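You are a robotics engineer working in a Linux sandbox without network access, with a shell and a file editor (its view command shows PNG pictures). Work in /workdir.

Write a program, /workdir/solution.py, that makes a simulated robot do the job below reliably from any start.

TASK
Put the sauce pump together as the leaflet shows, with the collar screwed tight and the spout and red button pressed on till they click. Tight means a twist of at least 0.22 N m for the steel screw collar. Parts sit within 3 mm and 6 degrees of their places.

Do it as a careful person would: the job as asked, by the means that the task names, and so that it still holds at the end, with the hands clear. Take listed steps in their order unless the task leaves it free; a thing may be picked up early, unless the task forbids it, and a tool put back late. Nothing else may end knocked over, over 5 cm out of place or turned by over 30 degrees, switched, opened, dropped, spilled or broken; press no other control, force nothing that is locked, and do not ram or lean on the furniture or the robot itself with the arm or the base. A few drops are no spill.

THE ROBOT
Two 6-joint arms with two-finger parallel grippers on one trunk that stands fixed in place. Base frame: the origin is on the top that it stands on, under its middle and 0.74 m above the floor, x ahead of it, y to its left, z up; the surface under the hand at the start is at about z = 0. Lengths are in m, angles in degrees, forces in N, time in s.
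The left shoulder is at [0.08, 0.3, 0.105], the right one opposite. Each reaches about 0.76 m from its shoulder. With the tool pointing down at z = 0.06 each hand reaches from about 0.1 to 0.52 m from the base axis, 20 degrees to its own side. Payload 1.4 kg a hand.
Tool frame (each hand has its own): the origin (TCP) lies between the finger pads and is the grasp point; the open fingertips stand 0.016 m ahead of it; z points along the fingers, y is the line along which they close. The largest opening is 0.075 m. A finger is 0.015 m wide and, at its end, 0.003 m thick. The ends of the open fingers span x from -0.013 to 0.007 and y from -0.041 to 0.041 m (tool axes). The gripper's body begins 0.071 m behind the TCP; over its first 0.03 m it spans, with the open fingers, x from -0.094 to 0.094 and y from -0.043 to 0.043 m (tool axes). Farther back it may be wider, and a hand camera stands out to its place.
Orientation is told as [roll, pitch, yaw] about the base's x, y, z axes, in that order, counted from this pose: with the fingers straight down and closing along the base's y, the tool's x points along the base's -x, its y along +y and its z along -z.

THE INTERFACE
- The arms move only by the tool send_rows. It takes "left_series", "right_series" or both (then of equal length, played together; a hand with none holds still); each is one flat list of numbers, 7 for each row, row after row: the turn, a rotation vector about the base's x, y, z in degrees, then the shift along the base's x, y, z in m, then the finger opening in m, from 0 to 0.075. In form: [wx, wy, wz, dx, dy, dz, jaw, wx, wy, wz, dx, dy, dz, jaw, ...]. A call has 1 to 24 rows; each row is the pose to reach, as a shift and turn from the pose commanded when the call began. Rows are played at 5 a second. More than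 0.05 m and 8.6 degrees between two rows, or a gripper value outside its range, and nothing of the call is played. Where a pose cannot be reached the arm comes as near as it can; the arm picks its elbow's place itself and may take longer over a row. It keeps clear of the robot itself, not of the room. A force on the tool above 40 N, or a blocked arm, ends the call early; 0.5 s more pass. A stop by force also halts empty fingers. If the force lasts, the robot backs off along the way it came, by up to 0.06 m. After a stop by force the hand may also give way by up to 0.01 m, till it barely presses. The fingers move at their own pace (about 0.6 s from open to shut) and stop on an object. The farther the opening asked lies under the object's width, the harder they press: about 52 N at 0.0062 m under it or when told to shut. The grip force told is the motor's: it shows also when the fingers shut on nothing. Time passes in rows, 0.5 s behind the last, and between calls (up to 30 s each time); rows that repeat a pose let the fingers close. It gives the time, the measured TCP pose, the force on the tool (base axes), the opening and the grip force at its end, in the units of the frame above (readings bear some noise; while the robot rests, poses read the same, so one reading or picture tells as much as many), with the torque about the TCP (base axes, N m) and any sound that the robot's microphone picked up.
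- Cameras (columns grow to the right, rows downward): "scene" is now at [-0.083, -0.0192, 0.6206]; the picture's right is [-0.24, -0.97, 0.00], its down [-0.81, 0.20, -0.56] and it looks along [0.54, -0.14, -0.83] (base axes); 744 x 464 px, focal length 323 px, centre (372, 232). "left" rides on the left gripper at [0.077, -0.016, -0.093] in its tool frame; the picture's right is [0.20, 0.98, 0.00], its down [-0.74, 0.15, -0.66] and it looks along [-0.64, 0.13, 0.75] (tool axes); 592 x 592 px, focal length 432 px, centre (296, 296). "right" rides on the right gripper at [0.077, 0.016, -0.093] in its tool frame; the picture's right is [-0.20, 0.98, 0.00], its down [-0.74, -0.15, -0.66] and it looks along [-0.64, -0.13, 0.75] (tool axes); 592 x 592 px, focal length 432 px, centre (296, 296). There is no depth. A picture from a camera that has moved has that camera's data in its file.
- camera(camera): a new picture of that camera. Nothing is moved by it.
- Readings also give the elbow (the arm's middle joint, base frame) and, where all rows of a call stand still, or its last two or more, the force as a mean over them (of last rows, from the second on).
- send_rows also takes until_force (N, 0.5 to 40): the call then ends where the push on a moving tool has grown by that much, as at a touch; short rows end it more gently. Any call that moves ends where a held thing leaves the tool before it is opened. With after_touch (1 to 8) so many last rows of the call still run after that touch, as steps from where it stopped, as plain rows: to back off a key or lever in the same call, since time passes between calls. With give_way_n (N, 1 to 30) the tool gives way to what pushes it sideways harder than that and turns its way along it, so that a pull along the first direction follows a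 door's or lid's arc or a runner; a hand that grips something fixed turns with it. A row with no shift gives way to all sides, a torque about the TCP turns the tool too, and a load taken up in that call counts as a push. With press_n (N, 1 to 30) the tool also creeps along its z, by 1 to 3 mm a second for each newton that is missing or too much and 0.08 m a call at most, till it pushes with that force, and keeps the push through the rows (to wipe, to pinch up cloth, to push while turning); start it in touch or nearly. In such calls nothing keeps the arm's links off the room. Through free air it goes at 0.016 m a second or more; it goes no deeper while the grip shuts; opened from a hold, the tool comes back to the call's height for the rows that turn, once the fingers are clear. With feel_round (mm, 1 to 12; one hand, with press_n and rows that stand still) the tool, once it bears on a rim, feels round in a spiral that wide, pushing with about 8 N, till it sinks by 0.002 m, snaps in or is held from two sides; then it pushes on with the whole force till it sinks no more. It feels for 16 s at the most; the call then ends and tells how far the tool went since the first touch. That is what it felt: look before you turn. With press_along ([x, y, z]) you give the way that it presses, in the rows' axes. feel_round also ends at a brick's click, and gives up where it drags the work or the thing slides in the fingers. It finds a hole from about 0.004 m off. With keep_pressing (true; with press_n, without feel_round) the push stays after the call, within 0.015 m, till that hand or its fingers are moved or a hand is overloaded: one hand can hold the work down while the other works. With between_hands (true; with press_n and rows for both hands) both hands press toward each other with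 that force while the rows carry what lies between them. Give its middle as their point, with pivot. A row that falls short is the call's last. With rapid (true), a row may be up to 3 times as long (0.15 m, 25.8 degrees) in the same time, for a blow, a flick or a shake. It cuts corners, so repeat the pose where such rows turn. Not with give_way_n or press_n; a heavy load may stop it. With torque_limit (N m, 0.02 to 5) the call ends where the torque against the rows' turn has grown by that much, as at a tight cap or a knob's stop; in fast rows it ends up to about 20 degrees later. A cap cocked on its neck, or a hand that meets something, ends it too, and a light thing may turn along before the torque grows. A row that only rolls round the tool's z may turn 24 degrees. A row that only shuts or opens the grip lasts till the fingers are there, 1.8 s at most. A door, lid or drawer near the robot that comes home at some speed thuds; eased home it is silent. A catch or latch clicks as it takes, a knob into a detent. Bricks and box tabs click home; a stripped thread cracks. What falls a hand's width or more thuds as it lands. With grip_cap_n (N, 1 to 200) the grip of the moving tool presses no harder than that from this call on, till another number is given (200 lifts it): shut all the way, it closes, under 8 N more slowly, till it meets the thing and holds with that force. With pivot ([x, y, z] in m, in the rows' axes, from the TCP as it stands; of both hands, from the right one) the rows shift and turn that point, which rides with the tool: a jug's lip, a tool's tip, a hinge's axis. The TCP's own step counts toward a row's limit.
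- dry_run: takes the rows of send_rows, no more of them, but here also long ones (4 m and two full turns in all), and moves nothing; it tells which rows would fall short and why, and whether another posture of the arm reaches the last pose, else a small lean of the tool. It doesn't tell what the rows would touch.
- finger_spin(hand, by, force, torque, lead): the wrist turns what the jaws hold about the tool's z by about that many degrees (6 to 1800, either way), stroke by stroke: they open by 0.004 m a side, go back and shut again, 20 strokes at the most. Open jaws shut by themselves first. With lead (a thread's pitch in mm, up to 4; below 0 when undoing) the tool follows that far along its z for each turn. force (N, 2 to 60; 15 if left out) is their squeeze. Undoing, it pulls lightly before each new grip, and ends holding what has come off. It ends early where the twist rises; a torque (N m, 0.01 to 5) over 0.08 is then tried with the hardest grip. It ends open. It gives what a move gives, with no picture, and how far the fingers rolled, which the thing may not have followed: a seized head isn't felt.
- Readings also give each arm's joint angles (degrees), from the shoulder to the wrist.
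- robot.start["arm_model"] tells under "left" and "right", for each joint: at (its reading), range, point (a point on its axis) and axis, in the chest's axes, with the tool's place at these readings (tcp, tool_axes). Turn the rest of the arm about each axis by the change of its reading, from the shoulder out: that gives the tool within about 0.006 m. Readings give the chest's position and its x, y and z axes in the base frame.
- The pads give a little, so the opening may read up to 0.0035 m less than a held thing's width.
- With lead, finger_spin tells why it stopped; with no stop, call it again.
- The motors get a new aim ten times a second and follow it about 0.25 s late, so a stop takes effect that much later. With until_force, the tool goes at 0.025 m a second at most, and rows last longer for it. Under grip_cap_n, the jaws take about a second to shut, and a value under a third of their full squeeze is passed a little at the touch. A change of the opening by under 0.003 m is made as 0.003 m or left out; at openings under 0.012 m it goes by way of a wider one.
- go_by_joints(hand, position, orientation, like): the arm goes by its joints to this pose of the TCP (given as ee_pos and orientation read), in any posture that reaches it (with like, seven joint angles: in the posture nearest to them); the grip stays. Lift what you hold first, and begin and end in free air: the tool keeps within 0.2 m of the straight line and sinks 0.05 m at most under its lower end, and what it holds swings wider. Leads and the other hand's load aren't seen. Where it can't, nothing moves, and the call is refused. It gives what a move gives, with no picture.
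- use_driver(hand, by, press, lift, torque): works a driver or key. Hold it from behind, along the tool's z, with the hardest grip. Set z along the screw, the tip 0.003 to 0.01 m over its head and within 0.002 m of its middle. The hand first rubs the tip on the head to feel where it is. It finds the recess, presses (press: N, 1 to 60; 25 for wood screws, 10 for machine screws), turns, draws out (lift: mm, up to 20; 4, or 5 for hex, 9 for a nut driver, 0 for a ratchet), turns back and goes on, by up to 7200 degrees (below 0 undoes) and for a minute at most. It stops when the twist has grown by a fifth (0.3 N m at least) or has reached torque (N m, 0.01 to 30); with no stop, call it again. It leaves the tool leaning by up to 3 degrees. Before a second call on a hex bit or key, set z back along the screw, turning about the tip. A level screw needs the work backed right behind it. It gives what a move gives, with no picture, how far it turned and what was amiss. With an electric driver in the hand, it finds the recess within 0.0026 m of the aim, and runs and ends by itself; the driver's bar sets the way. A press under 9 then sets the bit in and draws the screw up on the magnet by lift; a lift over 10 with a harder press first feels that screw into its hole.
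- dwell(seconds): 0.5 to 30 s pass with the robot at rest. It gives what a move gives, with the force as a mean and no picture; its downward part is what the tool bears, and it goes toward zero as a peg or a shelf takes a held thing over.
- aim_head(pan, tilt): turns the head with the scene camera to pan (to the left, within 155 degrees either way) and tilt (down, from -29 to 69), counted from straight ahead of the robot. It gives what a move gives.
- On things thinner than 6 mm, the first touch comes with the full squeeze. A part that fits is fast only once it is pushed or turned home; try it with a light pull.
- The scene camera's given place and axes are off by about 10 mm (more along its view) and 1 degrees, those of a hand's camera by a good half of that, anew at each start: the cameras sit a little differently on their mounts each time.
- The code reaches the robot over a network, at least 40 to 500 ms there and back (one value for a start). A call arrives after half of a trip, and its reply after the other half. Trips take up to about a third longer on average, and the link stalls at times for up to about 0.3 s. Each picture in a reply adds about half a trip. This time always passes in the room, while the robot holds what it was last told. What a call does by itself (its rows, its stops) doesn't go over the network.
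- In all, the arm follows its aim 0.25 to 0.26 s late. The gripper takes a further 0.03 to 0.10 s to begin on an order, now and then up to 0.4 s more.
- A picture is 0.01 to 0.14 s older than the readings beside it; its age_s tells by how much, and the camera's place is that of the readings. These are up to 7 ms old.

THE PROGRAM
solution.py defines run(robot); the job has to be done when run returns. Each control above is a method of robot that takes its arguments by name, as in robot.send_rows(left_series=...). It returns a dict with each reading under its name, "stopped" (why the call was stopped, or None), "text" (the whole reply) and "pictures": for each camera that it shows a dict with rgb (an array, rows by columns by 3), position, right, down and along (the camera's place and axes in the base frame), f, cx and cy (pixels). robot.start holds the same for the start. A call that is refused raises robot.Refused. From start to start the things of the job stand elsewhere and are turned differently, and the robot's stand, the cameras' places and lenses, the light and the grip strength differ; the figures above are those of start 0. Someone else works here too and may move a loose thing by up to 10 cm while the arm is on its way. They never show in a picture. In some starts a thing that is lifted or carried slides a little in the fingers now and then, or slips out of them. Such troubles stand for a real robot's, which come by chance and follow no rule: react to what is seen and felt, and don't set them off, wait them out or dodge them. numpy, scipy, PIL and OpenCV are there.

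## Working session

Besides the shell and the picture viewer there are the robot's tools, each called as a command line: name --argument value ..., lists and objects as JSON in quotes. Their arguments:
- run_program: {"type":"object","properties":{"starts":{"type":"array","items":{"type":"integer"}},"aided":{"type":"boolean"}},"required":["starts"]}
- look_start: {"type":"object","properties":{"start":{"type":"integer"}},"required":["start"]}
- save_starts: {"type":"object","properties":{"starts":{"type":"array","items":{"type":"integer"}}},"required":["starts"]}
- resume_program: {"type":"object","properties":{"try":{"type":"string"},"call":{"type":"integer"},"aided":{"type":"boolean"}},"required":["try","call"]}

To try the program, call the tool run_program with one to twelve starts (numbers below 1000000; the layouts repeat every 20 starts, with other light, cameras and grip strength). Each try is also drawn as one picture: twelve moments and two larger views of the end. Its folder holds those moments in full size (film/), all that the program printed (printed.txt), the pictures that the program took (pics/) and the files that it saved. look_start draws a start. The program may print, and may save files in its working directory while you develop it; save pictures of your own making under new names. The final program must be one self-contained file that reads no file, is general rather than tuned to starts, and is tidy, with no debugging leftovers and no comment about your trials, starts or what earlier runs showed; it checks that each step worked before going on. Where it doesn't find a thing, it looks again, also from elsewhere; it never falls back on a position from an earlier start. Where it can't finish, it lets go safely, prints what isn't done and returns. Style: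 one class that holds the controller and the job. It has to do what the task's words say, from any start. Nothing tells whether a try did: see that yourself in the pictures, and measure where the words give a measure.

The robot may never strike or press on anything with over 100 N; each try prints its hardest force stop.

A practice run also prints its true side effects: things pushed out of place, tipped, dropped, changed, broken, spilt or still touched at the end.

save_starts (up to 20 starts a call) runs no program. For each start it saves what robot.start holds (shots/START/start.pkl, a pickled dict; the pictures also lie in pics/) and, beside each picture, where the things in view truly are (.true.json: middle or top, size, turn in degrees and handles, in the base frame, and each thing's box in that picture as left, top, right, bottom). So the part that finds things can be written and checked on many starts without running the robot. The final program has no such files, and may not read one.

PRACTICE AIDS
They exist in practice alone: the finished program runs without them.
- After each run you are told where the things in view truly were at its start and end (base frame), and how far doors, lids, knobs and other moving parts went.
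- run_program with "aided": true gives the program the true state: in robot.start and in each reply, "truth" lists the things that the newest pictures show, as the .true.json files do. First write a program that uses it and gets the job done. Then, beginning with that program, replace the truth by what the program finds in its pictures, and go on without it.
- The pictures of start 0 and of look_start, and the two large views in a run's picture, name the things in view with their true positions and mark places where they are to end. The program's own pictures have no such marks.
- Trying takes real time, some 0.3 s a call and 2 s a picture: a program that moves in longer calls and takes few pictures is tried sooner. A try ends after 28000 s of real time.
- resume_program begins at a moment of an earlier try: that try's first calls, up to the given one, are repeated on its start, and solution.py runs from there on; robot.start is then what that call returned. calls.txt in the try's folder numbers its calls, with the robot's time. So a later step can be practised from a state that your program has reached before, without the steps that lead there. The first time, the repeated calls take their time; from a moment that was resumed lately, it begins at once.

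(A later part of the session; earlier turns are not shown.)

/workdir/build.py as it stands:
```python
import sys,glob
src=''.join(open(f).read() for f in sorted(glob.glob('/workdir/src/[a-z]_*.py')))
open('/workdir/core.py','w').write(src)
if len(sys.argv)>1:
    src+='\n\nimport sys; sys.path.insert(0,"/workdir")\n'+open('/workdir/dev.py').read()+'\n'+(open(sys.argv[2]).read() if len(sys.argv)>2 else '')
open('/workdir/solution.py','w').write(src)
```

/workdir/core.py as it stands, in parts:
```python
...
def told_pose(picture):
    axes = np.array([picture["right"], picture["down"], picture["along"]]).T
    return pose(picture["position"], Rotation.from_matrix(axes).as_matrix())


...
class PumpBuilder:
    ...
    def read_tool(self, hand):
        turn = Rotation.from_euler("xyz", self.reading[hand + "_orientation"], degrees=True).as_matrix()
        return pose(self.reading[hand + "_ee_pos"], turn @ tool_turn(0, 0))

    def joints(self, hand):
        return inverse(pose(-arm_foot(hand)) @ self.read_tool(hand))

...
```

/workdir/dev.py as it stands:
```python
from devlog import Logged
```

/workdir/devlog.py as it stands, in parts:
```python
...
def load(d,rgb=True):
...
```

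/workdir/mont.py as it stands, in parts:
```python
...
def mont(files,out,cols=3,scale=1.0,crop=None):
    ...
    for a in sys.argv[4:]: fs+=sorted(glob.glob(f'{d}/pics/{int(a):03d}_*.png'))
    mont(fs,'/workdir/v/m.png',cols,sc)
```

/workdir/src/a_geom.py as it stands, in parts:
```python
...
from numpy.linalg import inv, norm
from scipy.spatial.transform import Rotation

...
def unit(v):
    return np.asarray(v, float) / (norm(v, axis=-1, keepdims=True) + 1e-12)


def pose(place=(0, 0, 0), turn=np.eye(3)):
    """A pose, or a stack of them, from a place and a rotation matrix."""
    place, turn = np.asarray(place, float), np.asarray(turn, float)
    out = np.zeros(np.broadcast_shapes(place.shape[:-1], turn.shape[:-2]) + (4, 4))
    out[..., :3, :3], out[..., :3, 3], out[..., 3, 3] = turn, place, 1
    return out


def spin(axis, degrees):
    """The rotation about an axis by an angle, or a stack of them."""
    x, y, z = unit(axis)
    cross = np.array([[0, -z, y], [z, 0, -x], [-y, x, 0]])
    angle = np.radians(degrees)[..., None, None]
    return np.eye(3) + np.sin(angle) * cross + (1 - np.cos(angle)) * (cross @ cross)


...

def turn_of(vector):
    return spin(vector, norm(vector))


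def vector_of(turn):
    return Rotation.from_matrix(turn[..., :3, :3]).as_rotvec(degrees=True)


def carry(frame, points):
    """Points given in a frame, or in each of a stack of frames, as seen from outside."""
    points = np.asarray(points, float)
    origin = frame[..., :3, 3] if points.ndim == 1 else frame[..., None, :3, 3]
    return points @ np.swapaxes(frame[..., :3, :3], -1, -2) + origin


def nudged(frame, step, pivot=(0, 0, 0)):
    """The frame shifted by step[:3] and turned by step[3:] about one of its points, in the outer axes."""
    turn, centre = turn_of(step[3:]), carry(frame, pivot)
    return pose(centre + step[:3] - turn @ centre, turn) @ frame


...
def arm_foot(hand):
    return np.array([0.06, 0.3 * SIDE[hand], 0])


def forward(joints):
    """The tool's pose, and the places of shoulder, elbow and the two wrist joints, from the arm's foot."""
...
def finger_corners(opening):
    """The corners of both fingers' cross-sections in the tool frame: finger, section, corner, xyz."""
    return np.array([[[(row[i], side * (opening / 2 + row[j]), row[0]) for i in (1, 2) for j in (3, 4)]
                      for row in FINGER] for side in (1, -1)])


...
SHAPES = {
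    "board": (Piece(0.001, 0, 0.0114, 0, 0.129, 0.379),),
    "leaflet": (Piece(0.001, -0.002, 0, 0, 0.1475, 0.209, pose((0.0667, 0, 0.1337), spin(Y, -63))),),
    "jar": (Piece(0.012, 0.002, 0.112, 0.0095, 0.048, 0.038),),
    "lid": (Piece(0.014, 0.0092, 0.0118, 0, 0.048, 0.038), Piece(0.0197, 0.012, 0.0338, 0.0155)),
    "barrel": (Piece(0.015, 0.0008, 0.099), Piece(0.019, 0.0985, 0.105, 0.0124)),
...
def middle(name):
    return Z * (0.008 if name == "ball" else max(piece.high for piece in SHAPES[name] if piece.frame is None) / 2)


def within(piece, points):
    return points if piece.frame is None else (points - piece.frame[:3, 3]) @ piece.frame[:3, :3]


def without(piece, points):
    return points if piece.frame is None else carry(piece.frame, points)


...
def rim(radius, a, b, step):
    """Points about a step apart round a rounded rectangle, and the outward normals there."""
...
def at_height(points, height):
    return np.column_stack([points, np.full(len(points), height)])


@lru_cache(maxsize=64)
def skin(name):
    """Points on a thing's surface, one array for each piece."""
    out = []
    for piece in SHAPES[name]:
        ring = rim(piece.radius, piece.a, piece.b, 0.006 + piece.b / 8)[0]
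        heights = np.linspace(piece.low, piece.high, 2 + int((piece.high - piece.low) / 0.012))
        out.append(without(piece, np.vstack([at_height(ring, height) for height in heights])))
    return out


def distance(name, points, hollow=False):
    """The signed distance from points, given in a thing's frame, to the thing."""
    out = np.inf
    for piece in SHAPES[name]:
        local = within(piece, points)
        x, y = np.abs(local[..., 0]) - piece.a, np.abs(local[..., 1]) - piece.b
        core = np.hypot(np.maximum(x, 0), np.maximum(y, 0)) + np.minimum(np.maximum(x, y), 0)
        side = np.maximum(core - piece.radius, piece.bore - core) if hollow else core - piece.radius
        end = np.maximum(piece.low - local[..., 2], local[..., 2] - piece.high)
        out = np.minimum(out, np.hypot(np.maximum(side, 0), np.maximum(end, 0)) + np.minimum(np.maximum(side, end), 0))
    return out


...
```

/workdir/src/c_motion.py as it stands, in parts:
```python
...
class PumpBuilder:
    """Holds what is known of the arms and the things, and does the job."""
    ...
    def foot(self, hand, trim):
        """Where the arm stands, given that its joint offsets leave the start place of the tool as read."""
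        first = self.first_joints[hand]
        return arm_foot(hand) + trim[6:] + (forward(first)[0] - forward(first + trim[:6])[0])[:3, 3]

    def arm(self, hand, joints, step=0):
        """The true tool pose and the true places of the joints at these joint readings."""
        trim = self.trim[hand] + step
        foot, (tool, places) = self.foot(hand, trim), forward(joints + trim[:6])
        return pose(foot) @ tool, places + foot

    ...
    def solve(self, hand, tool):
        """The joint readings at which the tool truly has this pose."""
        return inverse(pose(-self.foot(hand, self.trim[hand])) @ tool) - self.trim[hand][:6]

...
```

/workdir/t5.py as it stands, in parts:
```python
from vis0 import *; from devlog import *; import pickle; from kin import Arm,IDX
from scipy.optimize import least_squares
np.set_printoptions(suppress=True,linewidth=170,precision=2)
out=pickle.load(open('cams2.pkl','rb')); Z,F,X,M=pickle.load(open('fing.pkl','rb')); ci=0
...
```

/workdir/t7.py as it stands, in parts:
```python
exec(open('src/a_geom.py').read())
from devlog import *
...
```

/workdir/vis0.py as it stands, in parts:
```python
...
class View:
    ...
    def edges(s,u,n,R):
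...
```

```bash
cd /workdir && cat > data.py <<'E'
import glob, numpy as np
from devlog import load, rgb
DIRS={int(d.split('start')[1])%20:d for d in sorted(glob.glob('/workdir/runs/00[456]_start*'))}
def survey(i):
    L=load(DIRS[i]); pics=[(c,p,r) for n,nm,kw,r in L[1:] for c,p in r['pictures'].items()]
    th={}
    for n,nm,kw,r in L:
        for t in r.get('truth') or []: th[t['name'].split()[-1]]=t
    return L,pics,th
E
python3 - <<'E'
import sys; sys.path.insert(0,'/workdir')
from data import *; from mont import mont; import cv2
ims=[]
for i in range(20):
    L,pics,th=survey(i)
    im=cv2.imread(pics[0][1]['file'])[100:385,60:720].copy(); cv2.putText(im,str(i),(5,20),0,.7,(0,255,255),2); ims.append(im)
    if i in(7,16): print({k:(v['tilt'],v['size']) for k,v in th.items()})
mont(ims,'/workdir/v/m.png',3,1)
E
```

```text
{'jar': (0, [0.12, 0.1, 0.112]), 'lid': (0, [0.124, 0.104, 0.034]), 'barrel': (0, [0.038, 0.038, 0.105]), 'ball': (0, [0.016, 0.016, 0.016]), 'spring': (90, [0.024, 0.024, 0.055]), 'piston': (58, [0.024, 0.024, 0.08]), 'button': (30, [0.04, 0.04, 0.015]), 'board': (0, [0.76, 0.26, 0.012]), 'leaflet': (0, [0.42, 0.193, 0.265]), 'rest': (0, [0.04, 0.04, 0.011]), 'collar': (0, [0.049, 0.049, 0.026]), 'spout': (0, [0.032, 0.094, 0.034])}
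{'jar': (0, [0.12, 0.1, 0.112]), 'lid': (0, [0.124, 0.104, 0.034]), 'barrel': (0, [0.038, 0.038, 0.105]), 'ball': (0, [0.016, 0.016, 0.016]), 'spring': (0, [0.024, 0.024, 0.055]), 'piston': (0, [0.024, 0.024, 0.08]), 'collar': (0, [0.049, 0.049, 0.026]), 'spout': (15, [0.032, 0.094, 0.034]), 'button': (31, [0.04, 0.04, 0.015]), 'rest': (0, [0.04, 0.04, 0.011]), 'board': (0, [0.76, 0.26, 0.012]), 'leaflet': (0, [0.42, 0.193, 0.265])}
```

View /workdir/v/m.png

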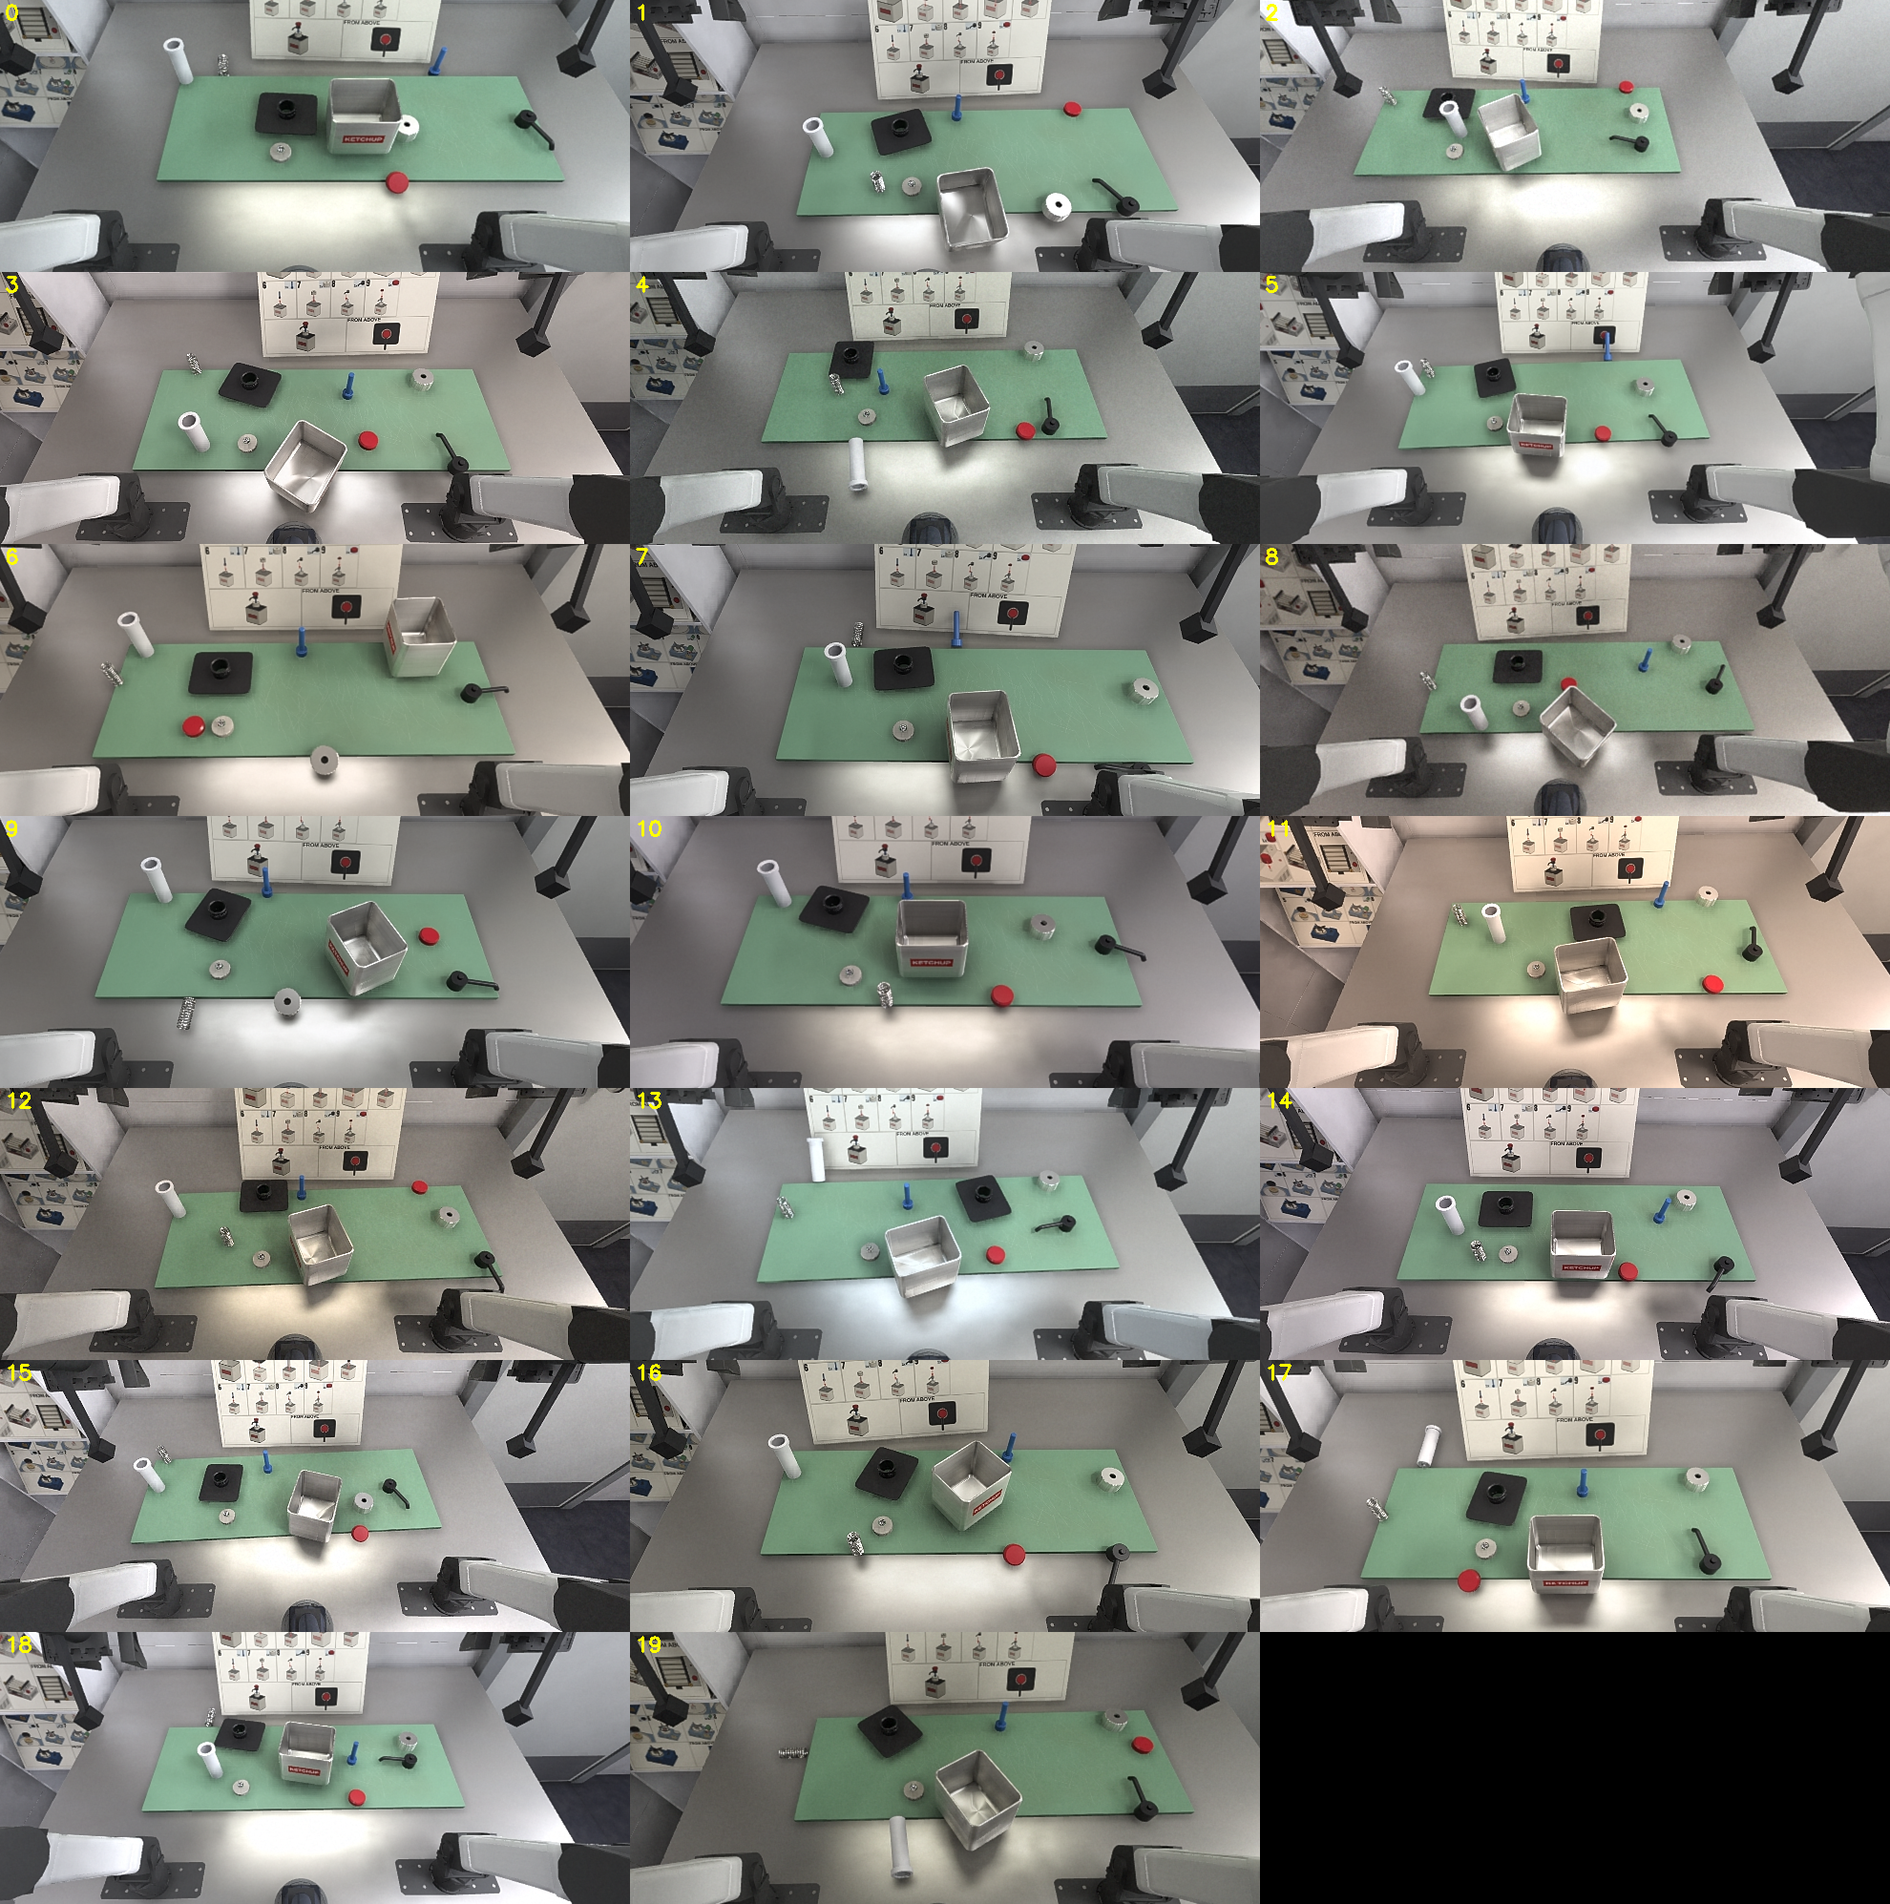

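```bash
cd /workdir && python3 - <<'E'
s=open('src/a_geom.py').read()
s=s.replace('''def turn_of(vector):
    return spin(vector, norm(vector))
''','''def turn_of(vector):
    return Rotation.from_rotvec(vector, degrees=True).as_matrix()
''')
s=s.replace('''    turn, centre = turn_of(step[3:]), carry(frame, pivot)
    return pose(centre + step[:3] - turn @ centre, turn) @ frame
''','''    centre = carry(frame, pivot)
    return pose(centre + step[..., :3], turn_of(step[..., 3:])) @ pose(-centre) @ frame
''')
open('src/a_geom.py','w').write(s)
s=open('src/c_motion.py').read()
s=s.replace('''arm_foot(hand) + trim[6:] + (forward(first)[0] - forward(first + trim[:6])[0])[:3, 3]''','''arm_foot(hand) + trim[..., 6:] + (forward(first)[0] - forward(first + trim[..., :6])[0])[..., :3, 3]''')
s=s.replace('''forward(joints + trim[:6])
        return pose(foot) @ tool, places + foot''','''forward(joints + trim[..., :6])
        return pose(foot) @ tool, places + foot[..., None, :]''')
open('src/c_motion.py','w').write(s)
E
cat > src/b_vision.py <<'E'


# ------------------------------------------------------------------------------------------- pictures

def told_pose(picture):
    axes = np.array([picture["right"], picture["down"], picture["along"]]).T
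    return pose(picture["position"], Rotation.from_matrix(axes).as_matrix())


def new_view(camera, picture):
    """A picture ready for use. Its cover holds the depth at which the robot's arms hide the room."""
    rgb = np.asarray(picture["rgb"], np.float32)
    return SimpleNamespace(camera=camera, rgb=rgb, told=told_pose(picture), focal=picture["f"], layers={},
                           centre=np.array([picture["cx"], picture["cy"]]) - 0.5,
                           cover=np.full(rgb.shape[:2], 9, np.float32))


def layer(make):
    """Keep what a function makes of a view with that view."""
    def kept(view, *arguments):
        if (make, arguments) not in view.layers:
            view.layers[make, arguments] = make(view, *arguments)
        return view.layers[make, arguments]
    return kept


def blur(image, sigma):
    return cv2.GaussianBlur(image, (0, 0), sigma)


def disc(radius):
    return cv2.getStructuringElement(cv2.MORPH_ELLIPSE, (2 * int(radius) + 1,) * 2)


def ramp(value, low, high):
    return np.clip((value - low) / (high - low), 0, 1)


def rounded(value):
    """The nearest power of the root of two, so that like sizes share their tables."""
    return 2 ** (np.round(2 * np.log2(value)) / 2)


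def slopes(image):
    return [np.atleast_3d(cv2.Sobel(image, cv2.CV_32F, *order)) / 8 for order in ((1, 0), (0, 1))]


def sample(image, spots):
    flat = spots.astype(np.float32).reshape(-1, spots.shape[-2], 2)
    values = cv2.remap(image, flat, None, cv2.INTER_LINEAR, borderMode=cv2.BORDER_REPLICATE)
    return values.reshape(spots.shape[:-1] + values.shape[2:])


def pixels(view, points):
    """Where points, given in the camera's frame, show in the picture."""
    return view.centre + view.focal * points[..., :2] / np.maximum(points[..., 2:], 0.001)


def in_sight(view, points):
    spots = pixels(view, points)
    inside = ((spots > 4) & (spots < 2 * view.centre - 4)).all(-1) & (points[..., 2] > 0.02)
    spots = np.where(inside[..., None], np.round(spots), 0).astype(int)
    return inside & (points[..., 2] < view.cover[spots[..., 1], spots[..., 0]])


def zoom(view, frame):
    """Pixels for each mm at a thing, given in the camera's frame."""
    return rounded(view.focal / max(norm(frame[:3, 3]), 0.08) / 1000)


@layer
def tone(view):
    return blur(16 * np.sqrt(view.rgb + 4), 0.7)


@layer
def coils(view, scale):
    """Near 1 where strong edges lie close together, as on the spring."""
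    busy = ramp(np.hypot(*slopes(tone(view))).mean(2), 3, 10)
    busy = cv2.morphologyEx(busy, cv2.MORPH_CLOSE, disc(1 + 2.5 * scale))
    return cv2.morphologyEx(busy, cv2.MORPH_OPEN, disc(1 + 6 * scale))


@layer
def edge_image(view, spring, scale):
    return blur(coils(view, scale), 0.5 + scale)[..., None] * np.float32(100 + 100 * scale) if spring else tone(view)


@layer
def grain(view, spring, scale, sigma):
    """The edges' direction as cosine and sine of the double angle, fading where there is no clear edge."""
    across, down = slopes(blur(edge_image(view, spring, scale), sigma / 2))
    field = np.stack([(across ** 2 - down ** 2).sum(2), 2 * (across * down).sum(2)], 2)
    field /= (across ** 2 + down ** 2).sum(2, keepdims=True) + np.float32(40 / max(sigma, 1))
    return blur(field, sigma)


@layer
def colours(view):
    """How well each pixel suits each of the things' colours, from 0 to 1."""
    red, green, blue = cv2.split(blur(view.rgb, 0.6))
    top = np.maximum(np.maximum(red, green), blue)
    out = {"red": ramp((red - np.maximum(green, blue)) / (red + 20), 0.15, 0.35),
           "green": ramp((green - (red + blue) / 2) / (green + 20), 0.07, 0.14),
           "blue": ramp((blue - red) / (blue + 20), 0.27, 0.45),
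           "black": ramp(top / np.percentile(top, 70), 0.62, 0.45)}
    out["pale"] = 1 - np.maximum.reduce(list(out.values()))
    out["steel"] = 1 - np.maximum(np.maximum(out["red"], out["blue"]), (out["black"] + out["green"]) / 2)
    return {name: image.astype(np.float32) for name, image in out.items()}


COLOUR = {"board": "green", "leaflet": "pale", "jar": "steel", "lid": "black", "barrel": "pale", "rest": "pale",
          "ball": "steel", "piston": "blue", "collar": "steel", "spout": "black", "button": "red"}


def suits(view, name, scale):
    return coils(view, scale) if name == "spring" else colours(view)[COLOUR[name]]


def cover_hull(view, points, margin):
    """Note that the convex body round these points, given in the camera's frame, hides what is behind it."""
    if points[:, 2].min() > 0.005:
        hull = cv2.convexHull(np.clip(pixels(view, points), -9000, 9000).round().astype(np.int32))
        mask = cv2.fillConvexPoly(np.zeros(view.cover.shape, np.uint8), hull, 1)
        cv2.polylines(mask, [hull], True, 1, 1 + 2 * int(margin))
        view.cover[(mask > 0) & (view.cover > points[:, 2].mean())] = points[:, 2].mean()


def cover_beads(view, centres, radii):
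    for centre, spot, radius in zip(centres, pixels(view, centres), radii):
        if centre[2] > radius + 0.02 and np.abs(spot).max() < 3000:
            mask = np.zeros(view.cover.shape, np.uint8)
            cv2.circle(mask, spot.round().astype(int), int(2 + view.focal * radius / centre[2]), 1, -1)
            view.cover[(mask > 0) & (view.cover > centre[2])] = centre[2]


# ------------------------------------------------------------------------------------------- outlines

def hidden(name, eye, points):
    """Which points the thing hides from the eye, all given in the thing's frame."""
    out = np.zeros(len(points), bool)
    for piece in SHAPES[name] if name != "ball" else ():
        start = within(piece, points)
        ray = within(piece, eye) - start + 1e-9
        low = np.array([-piece.a - piece.radius, -piece.b - piece.radius, piece.low]) + 0.0003
        high = np.array([piece.a + piece.radius, piece.b + piece.radius, piece.high]) - 0.0003
        ends = np.array([low - start, high - start]) / ray
        enter, leave = np.maximum(ends.min(0).max(1), 0), np.minimum(ends.max(0).min(1), 1)
        hit = np.flatnonzero(leave > enter)
        if len(hit):
            inside = start[hit, :2] + np.linspace(enter[hit], leave[hit], 9)[..., None] * ray[hit, :2]
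            out[hit] |= (norm(np.maximum(np.abs(inside) - (piece.a, piece.b), 0), axis=2) < piece.radius - 0.0003).any(0)
    return out


def outline(name, eye, step):
    """Points on the edges and contours of a thing that an eye sees, and the directions of the lines there."""
    if name == "ball":
        round_about = rim(0.008, 0, 0, step)[1]
        ray = unit(eye - middle(name))
        axes = np.array([unit(np.cross(ray, Z)), np.cross(ray, unit(np.cross(ray, Z)))])
        return middle(name) + 0.008 * round_about @ axes, np.cross(ray, round_about @ axes)
    points, lines = [], []
    for piece in SHAPES[name]:
        here, along = [], []
        rims = [(piece.radius, piece.high), (piece.bore, piece.high), (piece.radius, piece.low)]
        for radius, height in rims[:3 if piece.high - piece.low > 0.0015 else 2]:
            if radius:
                ring, normals = rim(radius, piece.a, piece.b, step)
                here.append(at_height(ring, height))
                along.append(at_height(normals[:, ::-1] * (-1, 1), 0))
        heights = np.linspace(piece.low, piece.high, 2 * int((piece.high - piece.low) / step) + 1)[1::2]
        for corner, side in product(set(product((piece.a, -piece.a), (piece.b, -piece.b))), (1, -1)):
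            ray = within(piece, eye)[:2] - corner
            angle = np.arctan2(ray[1], ray[0]) + side * np.arccos(min(piece.radius / norm(ray), 1))
            normal = np.array([np.cos(angle), np.sin(angle)])
            if (normal * corner >= 0).all():
                here.append(np.c_[np.tile(corner + piece.radius * normal, (len(heights), 1)), heights])
                along.append(np.tile(Z, (len(heights), 1)))
        points.append(without(piece, np.vstack(here)))
        lines.append(without(piece, np.vstack(along)) - without(piece, np.zeros(3)))
    points, lines = np.vstack(points), np.vstack(lines)
    shown = ~hidden(name, eye, points)
    return points[shown], lines[shown]


def unhidden(view, seen, name, points):
    """Which points of a thing show, with all things' poses given in the camera's frame."""
    points = carry(seen[name], points)
    shown, ray = in_sight(view, points), unit(carry(seen[name], middle(name)))
    for other, frame in seen.items():
        if other not in (name, "board") and norm(np.cross(carry(frame, middle(other)), ray)) < size(other) + size(name):
            back = inv(frame)
            shown &= ~hidden(other, back[:3, 3], carry(back, points))
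    return shown


def traced(view, seen, name):
    """A thing's visible outline: the points in its own frame, their pixels, and the normals in the picture."""
    frame = seen[name]
    spacing = (2.5 if view.camera == "scene" else 4) * (3 if name in ("board", "leaflet") else 1)
    points, lines = outline(name, inv(frame)[:3, 3], spacing / zoom(view, frame) / 1000)
    shown = unhidden(view, seen, name, points)
    points, lines = points[shown], lines[shown]
    spots = pixels(view, carry(frame, points))
    along = unit(pixels(view, carry(frame, points + lines * 1e-4)) - spots)
    return points, spots, along[:, ::-1] * (1, -1)


def agreement(field, spots, normals):
    """How well the picture's edges run along an outline at each of its points, from -1 to 1."""
    doubled = np.c_[normals[:, 0] ** 2 - normals[:, 1] ** 2, 2 * normals[:, 0] * normals[:, 1]]
    return (sample(field, spots) * doubled).sum(-1)


def nearest_edges(image, spots, normals, reach):
    """For each outline point, the offset along its normal to the best edge within reach, and its strength."""
    steps = np.arange(-reach - 2, reach + 3)
    across = spots[:, None] + steps[:, None] * normals[:, None]
    profile = sum(np.atleast_3d(sample(image, across + side * normals[:, None, ::-1] * (1, -1))) for side in (-1.5, 0, 1.5))
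    slope = norm(profile[:, 2:] - profile[:, :-2], axis=2) / 6
    before, here, after = slope[:, :-2], slope[:, 1:-1], slope[:, 2:]
    peak = (here >= before) & (here > after)
    offset = steps[2:-2] + peak * (before - after) / np.minimum(before - 2 * here + after, -1e-6) / 2
    best = np.arange(len(spots)), (peak * here / (here + 8) * np.exp(-1.4 * (offset / reach) ** 2)).argmax(1)
    return offset[best], (here * peak)[best]


def misfit_colour(view, seen, name, frames):
    """The share of a thing's visible surface that has the wrong colour, for each pose in the camera's frame."""
    points = core(name)
    points = points[unhidden(view, seen, name, points)]
    if not len(points):
        return 0
    return 1 - sample(suits(view, name, zoom(view, seen[name])), pixels(view, carry(frames, points))).mean(-1)


def evidence(view, seen, name, frames, blurred_by):
    """How much speaks for a thing standing at each of several nearby poses, given in the camera's frame."""
    points, _, normals = traced(view, seen, name)
    if len(points) < 6:
        return np.zeros(len(frames))
    scale = zoom(view, seen[name])
    field = grain(view, name == "spring", scale if name == "spring" else 0, rounded(max(blurred_by * scale, 0.8)))
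    fit = agreement(field, pixels(view, carry(frames, points)), normals).mean(-1)
    return len(points) * (fit - 0.2 - 0.7 * misfit_colour(view, seen, name, frames))


def support(view, seen, name):
    """The share of a thing's visible outline that lies on edges of the picture, and the number of its points."""
    _, spots, normals = traced(view, seen, name)
    if len(spots) < 6:
        return 0, 0
    scale = zoom(view, seen[name])
    source = (True, scale) if name == "spring" else (False, 0)
    slack = 1 + scale * (1 if name == "spring" else 0.25)
    offset, strength = nearest_edges(edge_image(view, *source), spots, normals, int(slack + 1.5))
    along = agreement(grain(view, *source, 1), spots + offset[:, None] * normals, normals)
    share = (ramp(np.abs(offset), slack + 0.5, slack - 0.5) * ramp(strength, 1, 3) * ramp(along, 0, 0.2)).mean()
    return share * (1 - ramp(misfit_colour(view, seen, name, seen[name]), 0.25, 0.9)), len(spots)


def adjust(layout, spreads, names, reaches):
    """Fit unknowns of the given spreads so that the named things' outlines fall on the pictures' edges.

    layout turns stacks of trial values, keyed like spreads, into views with the things' poses in their cameras' frames.
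    """
    spread = np.concatenate(list(spreads.values()))
    cuts = np.cumsum([len(values) for values in spreads.values()])[:-1]
    state, probes = np.zeros(len(spread)), np.eye(len(spread) + 1)[:, 1:] / 1000
    for reach in reaches:
        rows = [np.zeros((0, len(spread) + 2))]
        for view, stacks in layout(dict(zip(spreads, np.split((state + probes) * spread, cuts, 1)))):
            stacks = {name: np.broadcast_to(frames, (len(probes), 4, 4)) for name, frames in stacks.items()}
            seen = {name: frames[0] for name, frames in stacks.items()}
            for name in names:
                points, spots, normals = traced(view, seen, name)
                if len(points):
                    image = edge_image(view, name == "spring", zoom(view, seen[name]) if name == "spring" else 0)
                    near = max(2, reach // 2) if view.camera == "scene" else reach
                    moved = ((pixels(view, carry(stacks[name][1:], points)) - spots) * normals).sum(-1).T * 1000
                    offset, strength = nearest_edges(image, spots, normals, near)
                    scatter = max(near / 4, 0.6) * (3 if name == "spring" else 1)
                    rows.append(np.c_[moved / scatter, offset / scatter, strength])
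        rows, change = np.vstack(rows), np.zeros(len(spread))
        slope, offset, strength = rows[:, :-2], rows[:, -2], rows[:, -1]
        for softness in (4, 2, 1.5, 1.5, 1.5):
            weight = strength / (strength + 6) / (1 + ((offset - slope @ change) / softness) ** 2) ** 2 / 3
            change = np.linalg.solve(slope.T @ (slope * weight[:, None]) + np.eye(len(spread)), slope.T @ (weight * offset) - state)
        state += change
    return dict(zip(spreads, np.split(state * spread, cuts)))


def finger_misfit(view, mount, opening, spots):
    """The distance in pixels from these spots to the fingers' outline, as a camera on this mount sees it."""
    gaps = []
    for finger in pixels(view, carry(inv(mount), finger_corners(opening)[:, :-1].reshape(-1, 3))).reshape(2, -1, 4, 2):
        for corners in np.concatenate([finger[:-1], finger[1:]], 1):
            hull = corners[cv2.convexHull(corners.astype(np.float32), returnPoints=False)[:, 0]]
            normals = unit(np.roll(hull, -1, 0) - hull)[:, ::-1] * (1, -1)
            gaps.append((spots @ normals.T - (normals * hull).sum(1)).max(1))
    return np.min(gaps, 0)


def find_mount(view, told, opening):
    """Where a hand camera truly sits on its tool, from the outline of the dark fingers on a light ground."""
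    light = blur(view.rgb.max(2), 0.6)
    level = cv2.threshold(light.astype(np.uint8), 0, 1, cv2.THRESH_OTSU)[0]
    labels = cv2.connectedComponents(cv2.morphologyEx(np.uint8(light < level), cv2.MORPH_OPEN, disc(2)))[1]
    fingers = np.isin(labels, labels[-150:-30]) & (labels > 0)
    spots = np.vstack(cv2.findContours(np.uint8(fingers), cv2.RETR_LIST, cv2.CHAIN_APPROX_NONE)[0])[::3, 0].astype(float)
    spots = spots[((spots > (5, 120)) & (spots < 2 * view.centre - (5, 120))).all(1)]
    normals = unit(sample(np.dstack(slopes(light)), spots))
    offset, strength = nearest_edges(light, spots, normals, 3)
    spots = (spots + offset[:, None] * normals)[strength > 8]
    spread, state = np.array([0.005] * 3 + [0.4] * 3), np.zeros(6)
    for scatter in (30, 15, 8, 4, 2, 1):
        def residuals(trial):
            gap = finger_misfit(view, nudged(told, trial * spread), opening, spots) / scatter
            return np.r_[0.6 * gap / np.sqrt(1 + gap ** 2), trial]
        state = least_squares(residuals, state, max_nfev=8).x
    return nudged(told, state * spread), np.mean(np.abs(residuals(state)[:-6]) < 0.4)
E
python3 - <<'E'
s=open('/workdir/src/a_geom.py').read()
s=s.replace('''from scipy.spatial''','''from scipy.optimize import least_squares
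from scipy.spatial''')
s=s.replace('''def distance(name''','''@lru_cache(maxsize=64)
def core(name):
    """Points well inside a thing."""
    out = []
    for piece in SHAPES[name]:
        ring = rim(piece.radius, piece.a, piece.b, 0.012 + piece.b / 3)[0] * 0.7
        heights = np.linspace(piece.low, piece.high, 3 + int((piece.high - piece.low) / 0.015))[1:-1]
        out += [without(piece, at_height(ring, height)) for height in heights]
    return np.vstack(out)


@lru_cache(maxsize=64)
def size(name):
    return norm(np.vstack(skin(name)) - middle(name), axis=1).max()


def distance(name''')
open('/workdir/src/a_geom.py','w').write(s)
E
python3 build.py && cat > t_mount.py <<'E'
from core import *; from data import *; import time,pickle
np.set_printoptions(suppress=True,precision=2,linewidth=150)
class R: pass
for i in range(20):
    L,pics,th=survey(i); r=R(); r.start=L[0][3]; b=PumpBuilder(r); o=[]
    for c,p,_ in (pics[1],pics[5]):
        v=new_view(c,rgb(p)); t=time.time()
        m,q=find_mount(v,b.told_mount[c],r.start[c+'_width'])
        v2=new_view(c,rgb(r.start['pictures'][c])); m2,q2=find_mount(v2,b.told_mount[c],r.start[c+'_width'])
        o.append(f"{(m-b.told_mount[c])[:3,3]*1000} {vector_of(m@inv(b.told_mount[c]))} {q:.2f} | {norm((m2-m)[:3,3])*1000:.1f} {q2:.2f}")
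    print(i,*o, b.told_mount['left'][:3,3]*1000)
print(time.time()-t)
E
python3 t_mount.py
```

```text
0 [ 0.68 -2.09 -0.72] [ 0.04  0.01 -0.21] 0.83 | 0.2 0.88 [-0.42 -7.58  5.06] [-0.11  0.38  0.16] 0.78 | 0.1 0.55 [ 77.78 -15.9  -93.53]
1 [-1.57  2.71 -0.75] [ 0.18 -0.21 -0.36] 0.93 | 0.2 0.83 [ 4.13 -0.48 -8.7 ] [ 0.07 -0.27 -0.45] 0.78 | 0.2 0.58 [ 77.15 -16.36 -93.86]
2 [-5.05 -1.94  3.56] [ 0.27  0.01 -0.34] 0.86 | 0.1 0.64 [-2.07  1.42 -0.36] [-0.08  0.02 -0.06] 0.69 | 0.1 0.94 [ 77.49 -15.66 -93.89]
3 [ 5.09  1.39 -6.13] [-0.02 -0.1   0.47] 0.76 | 0.3 0.82 [-1.24  2.96  0.8 ] [ 0.25 -0.06 -0.35] 0.88 | 0.0 0.47 [ 77.91 -16.26 -93.71]
4 [-5.88  1.75  5.02] [ 0.21  0.29 -0.66] 0.87 | 0.4 0.80 [12.6   3.03 -4.14] [ 0.03  0.35 -0.01] 0.89 | 0.1 0.81 [ 77.51 -15.65 -93.62]
5 [-0.41 -5.85 -6.34] [ 0.02  0.2  -0.07] 0.90 | 0.2 0.71 [-4.63  1.7   2.22] [ 0.05 -0.55  0.12] 0.87 | 0.1 0.74 [ 77.02 -15.79 -93.96]
6 [-3.87  2.08  6.45] [-0.   -0.64 -0.18] 0.90 | 0.2 0.73 [-1.77 -2.8   2.36] [ 0.04 -0.05  0.2 ] 0.87 | 0.1 0.48 [ 78.03 -16.16 -94.02]
7 [ 1.24 -6.14 -3.92] [ 0.06 -0.17  0.15] 0.87 | 0.1 0.75 [  3.32   0.43 -11.32] [-0.17  0.01  0.32] 0.81 | 0.1 0.51 [ 77.21 -16.06 -94.02]
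8 [3.97 1.02 0.36] [ 0.35 -0.03 -0.38] 0.84 | 0.2 0.81 [ 3.32 -0.71  3.83] [-0.1  -0.03  0.19] 0.79 | 0.1 0.99 [ 76.79 -15.86 -94.2 ]
9 [ 3.08  8.07 -8.25] [-0.24 -0.05 -0.43] 0.78 | 0.2 0.80 [ 0.24  1.07 -6.82] [ 0.31 -0.49  0.06] 0.92 | 0.1 0.86 [ 77.75 -15.86 -93.95]
10 [-0.1  -3.89 -5.3 ] [-0.28  0.09 -0.32] 0.88 | 0.5 0.63 [-7.6   1.46  6.69] [-0.04 -0.44 -0.05] 0.84 | 0.1 0.93 [ 77.99 -15.99 -93.9 ]
11 [-2.82  8.73 -3.97] [ 0.1  -0.18 -0.31] 0.83 | 0.1 0.89 [-0.06  1.2  -0.22] [-0.   -0.05  0.54] 0.78 | 0.4 0.78 [ 77.98 -16.46 -93.87]
12 [-3.57  5.18 11.33] [-0.19 -0.19  0.  ] 0.84 | 0.2 0.90 [ 2.74 -3.07 -1.55] [-0.24 -0.23  0.22] 0.70 | 0.2 0.62 [ 77.25 -15.66 -94.15]
13 [-2.18  4.67  0.3 ] [-0.35 -0.23  0.3 ] 0.84 | 0.1 0.87 [ 1.77  0.47 -7.86] [-0.21 -0.43  0.31] 0.66 | 0.1 0.96 [ 77.15 -16.79 -93.88]
14 [7.6  4.34 7.44] [0.38 0.01 0.12] 0.74 | 0.1 0.58 [-3.73 -1.56 -1.41] [-0.16 -0.62  0.01] 0.90 | 0.0 1.00 [ 77.55 -15.85 -93.55]
15 [ 0.58  2.19 -0.57] [ 0.2  -0.14 -0.15] 0.84 | 0.0 0.81 [-5.34  2.82 -0.19] [-0.18 -0.36  0.24] 0.65 | 0.1 0.99 [ 77.12 -15.99 -93.58]
16 [ 9.09 -1.48 -2.5 ] [-0.47 -0.16 -0.02] 0.82 | 0.1 0.72 [ 4.25  4.   -7.46] [0.34 0.14 0.05] 0.74 | 0.1 0.99 [ 78.35 -15.49 -93.77]
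17 [4.45 0.43 5.54] [ 0.05 -0.28 -0.62] 0.87 | 0.4 0.72 [-3.8  -1.45  1.89] [-0.17 -0.52  0.07] 0.78 | 0.0 0.99 [ 77.38 -15.56 -93.88]
18 [-1.88 -0.93  5.78] [-0.34  0.1  -0.29] 0.93 | 0.7 0.69 [-6.12 -5.17 10.65] [-0.18  0.32 -0.  ] 0.86 | 0.1 0.91 [ 76.95 -15.99 -93.78]
19 [4.33 3.51 0.05] [ 0.04  0.35 -0.35] 0.90 | 0.1 0.91 [-6.38 -0.65 -0.21] [ 0.13 -0.26 -0.22] 0.92 | 0.1 0.78 [ 77.92 -15.86 -93.91]
0.3713493347167969
```

```bash
cd /workdir && cat > t_x.py <<'E'
from core import *; from data import *
np.set_printoptions(suppress=True,precision=2,linewidth=150)
class R: pass
for i in (0,1,2):
    L,pics,th=survey(i); r=R(); r.start=L[0][3]; b=PumpBuilder(r); last=None
    for n,nm,kw,rep in L:
        if 'left_ee_pos' in rep: b.reading=rep
        if 'left' in rep['pictures']:
            m=inv(b.read_tool('left'))@told_pose(rep['pictures']['left']); print(i,n,m[:3,3]*1000,vector_of(m@inv(b.told_mount['left'])), b.joints('left')-np.array(b.reading['left_joint angles'])[[0,1,3,4,5,6]]+[0,0,90,0,90,0])
E
python3 t_x.py
```

```text
0 0 [ 77.78 -15.9  -93.53] [0. 0. 0.] [-0.79 -0.02 -0.17  0.09 -0.02 -0.99]
0 7 [ 77.28 -15.73 -93.86] [-0.09  0.03  0.06] [-0.07  0.02 -0.   -0.02  0.04  0.39]
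0 9 [ 77.66 -16.11 -93.91] [-0.03 -0.03  0.02] [-49.94   0.06  -0.03   0.07  -0.03   0.05]
0 11 [ 77.77 -16.06 -94.07] [-0.01 -0.04 -0.01] [-114.06    0.03    0.03   -0.03    0.04  -66.17]
0 13 [ 77.18 -16.14 -94.14] [0.   0.02 0.1 ] [-101.84   -0.08    0.07   -0.02    0.03   68.98]
1 0 [ 77.15 -16.36 -93.86] [ 0. -0.  0.] [-0.81  0.   -0.12  0.02 -0.01 -0.81]
1 7 [ 76.88 -16.34 -93.15] [-0.02 -0.01 -0.01] [-1.1   0.01 -0.1   0.09  0.08 -0.66]
1 9 [ 76.66 -16.13 -93.58] [-0.16 -0.01 -0.07] [-48.93  -0.04  -0.    -0.06  -0.11   1.1 ]
1 11 [ 76.66 -16.24 -93.82] [-0.03 -0.01 -0.06] [-113.8     0.03   -0.04    0.01   -0.01  -64.61]
1 13 [ 76.92 -15.96 -93.65] [ 0.   -0.1  -0.03] [-102.01    0.06   -0.09    0.07    0.02   67.75]
2 0 [ 77.49 -15.66 -93.89] [-0. -0. -0.] [-0.79  0.04 -0.06  0.01 -0.01 -0.79]
2 7 [ 76.84 -15.   -93.59] [ 0.07 -0.    0.02] [-0.23 -0.02 -0.01  0.03  0.24 -0.35]
2 9 [ 77.79 -15.7  -94.01] [ 0.07 -0.01  0.04] [-48.8    0.04  -0.08   0.04   0.06   0.56]
2 11 [ 77.51 -15.85 -94.13] [ 0.06 -0.02 -0.01] [-113.96    0.     -0.02   -0.01   -0.04  -64.54]
2 13 [ 77.41 -16.27 -94.03] [0.1  0.   0.02] [-102.19    0.     -0.     -0.05    0.02   68.25]
```

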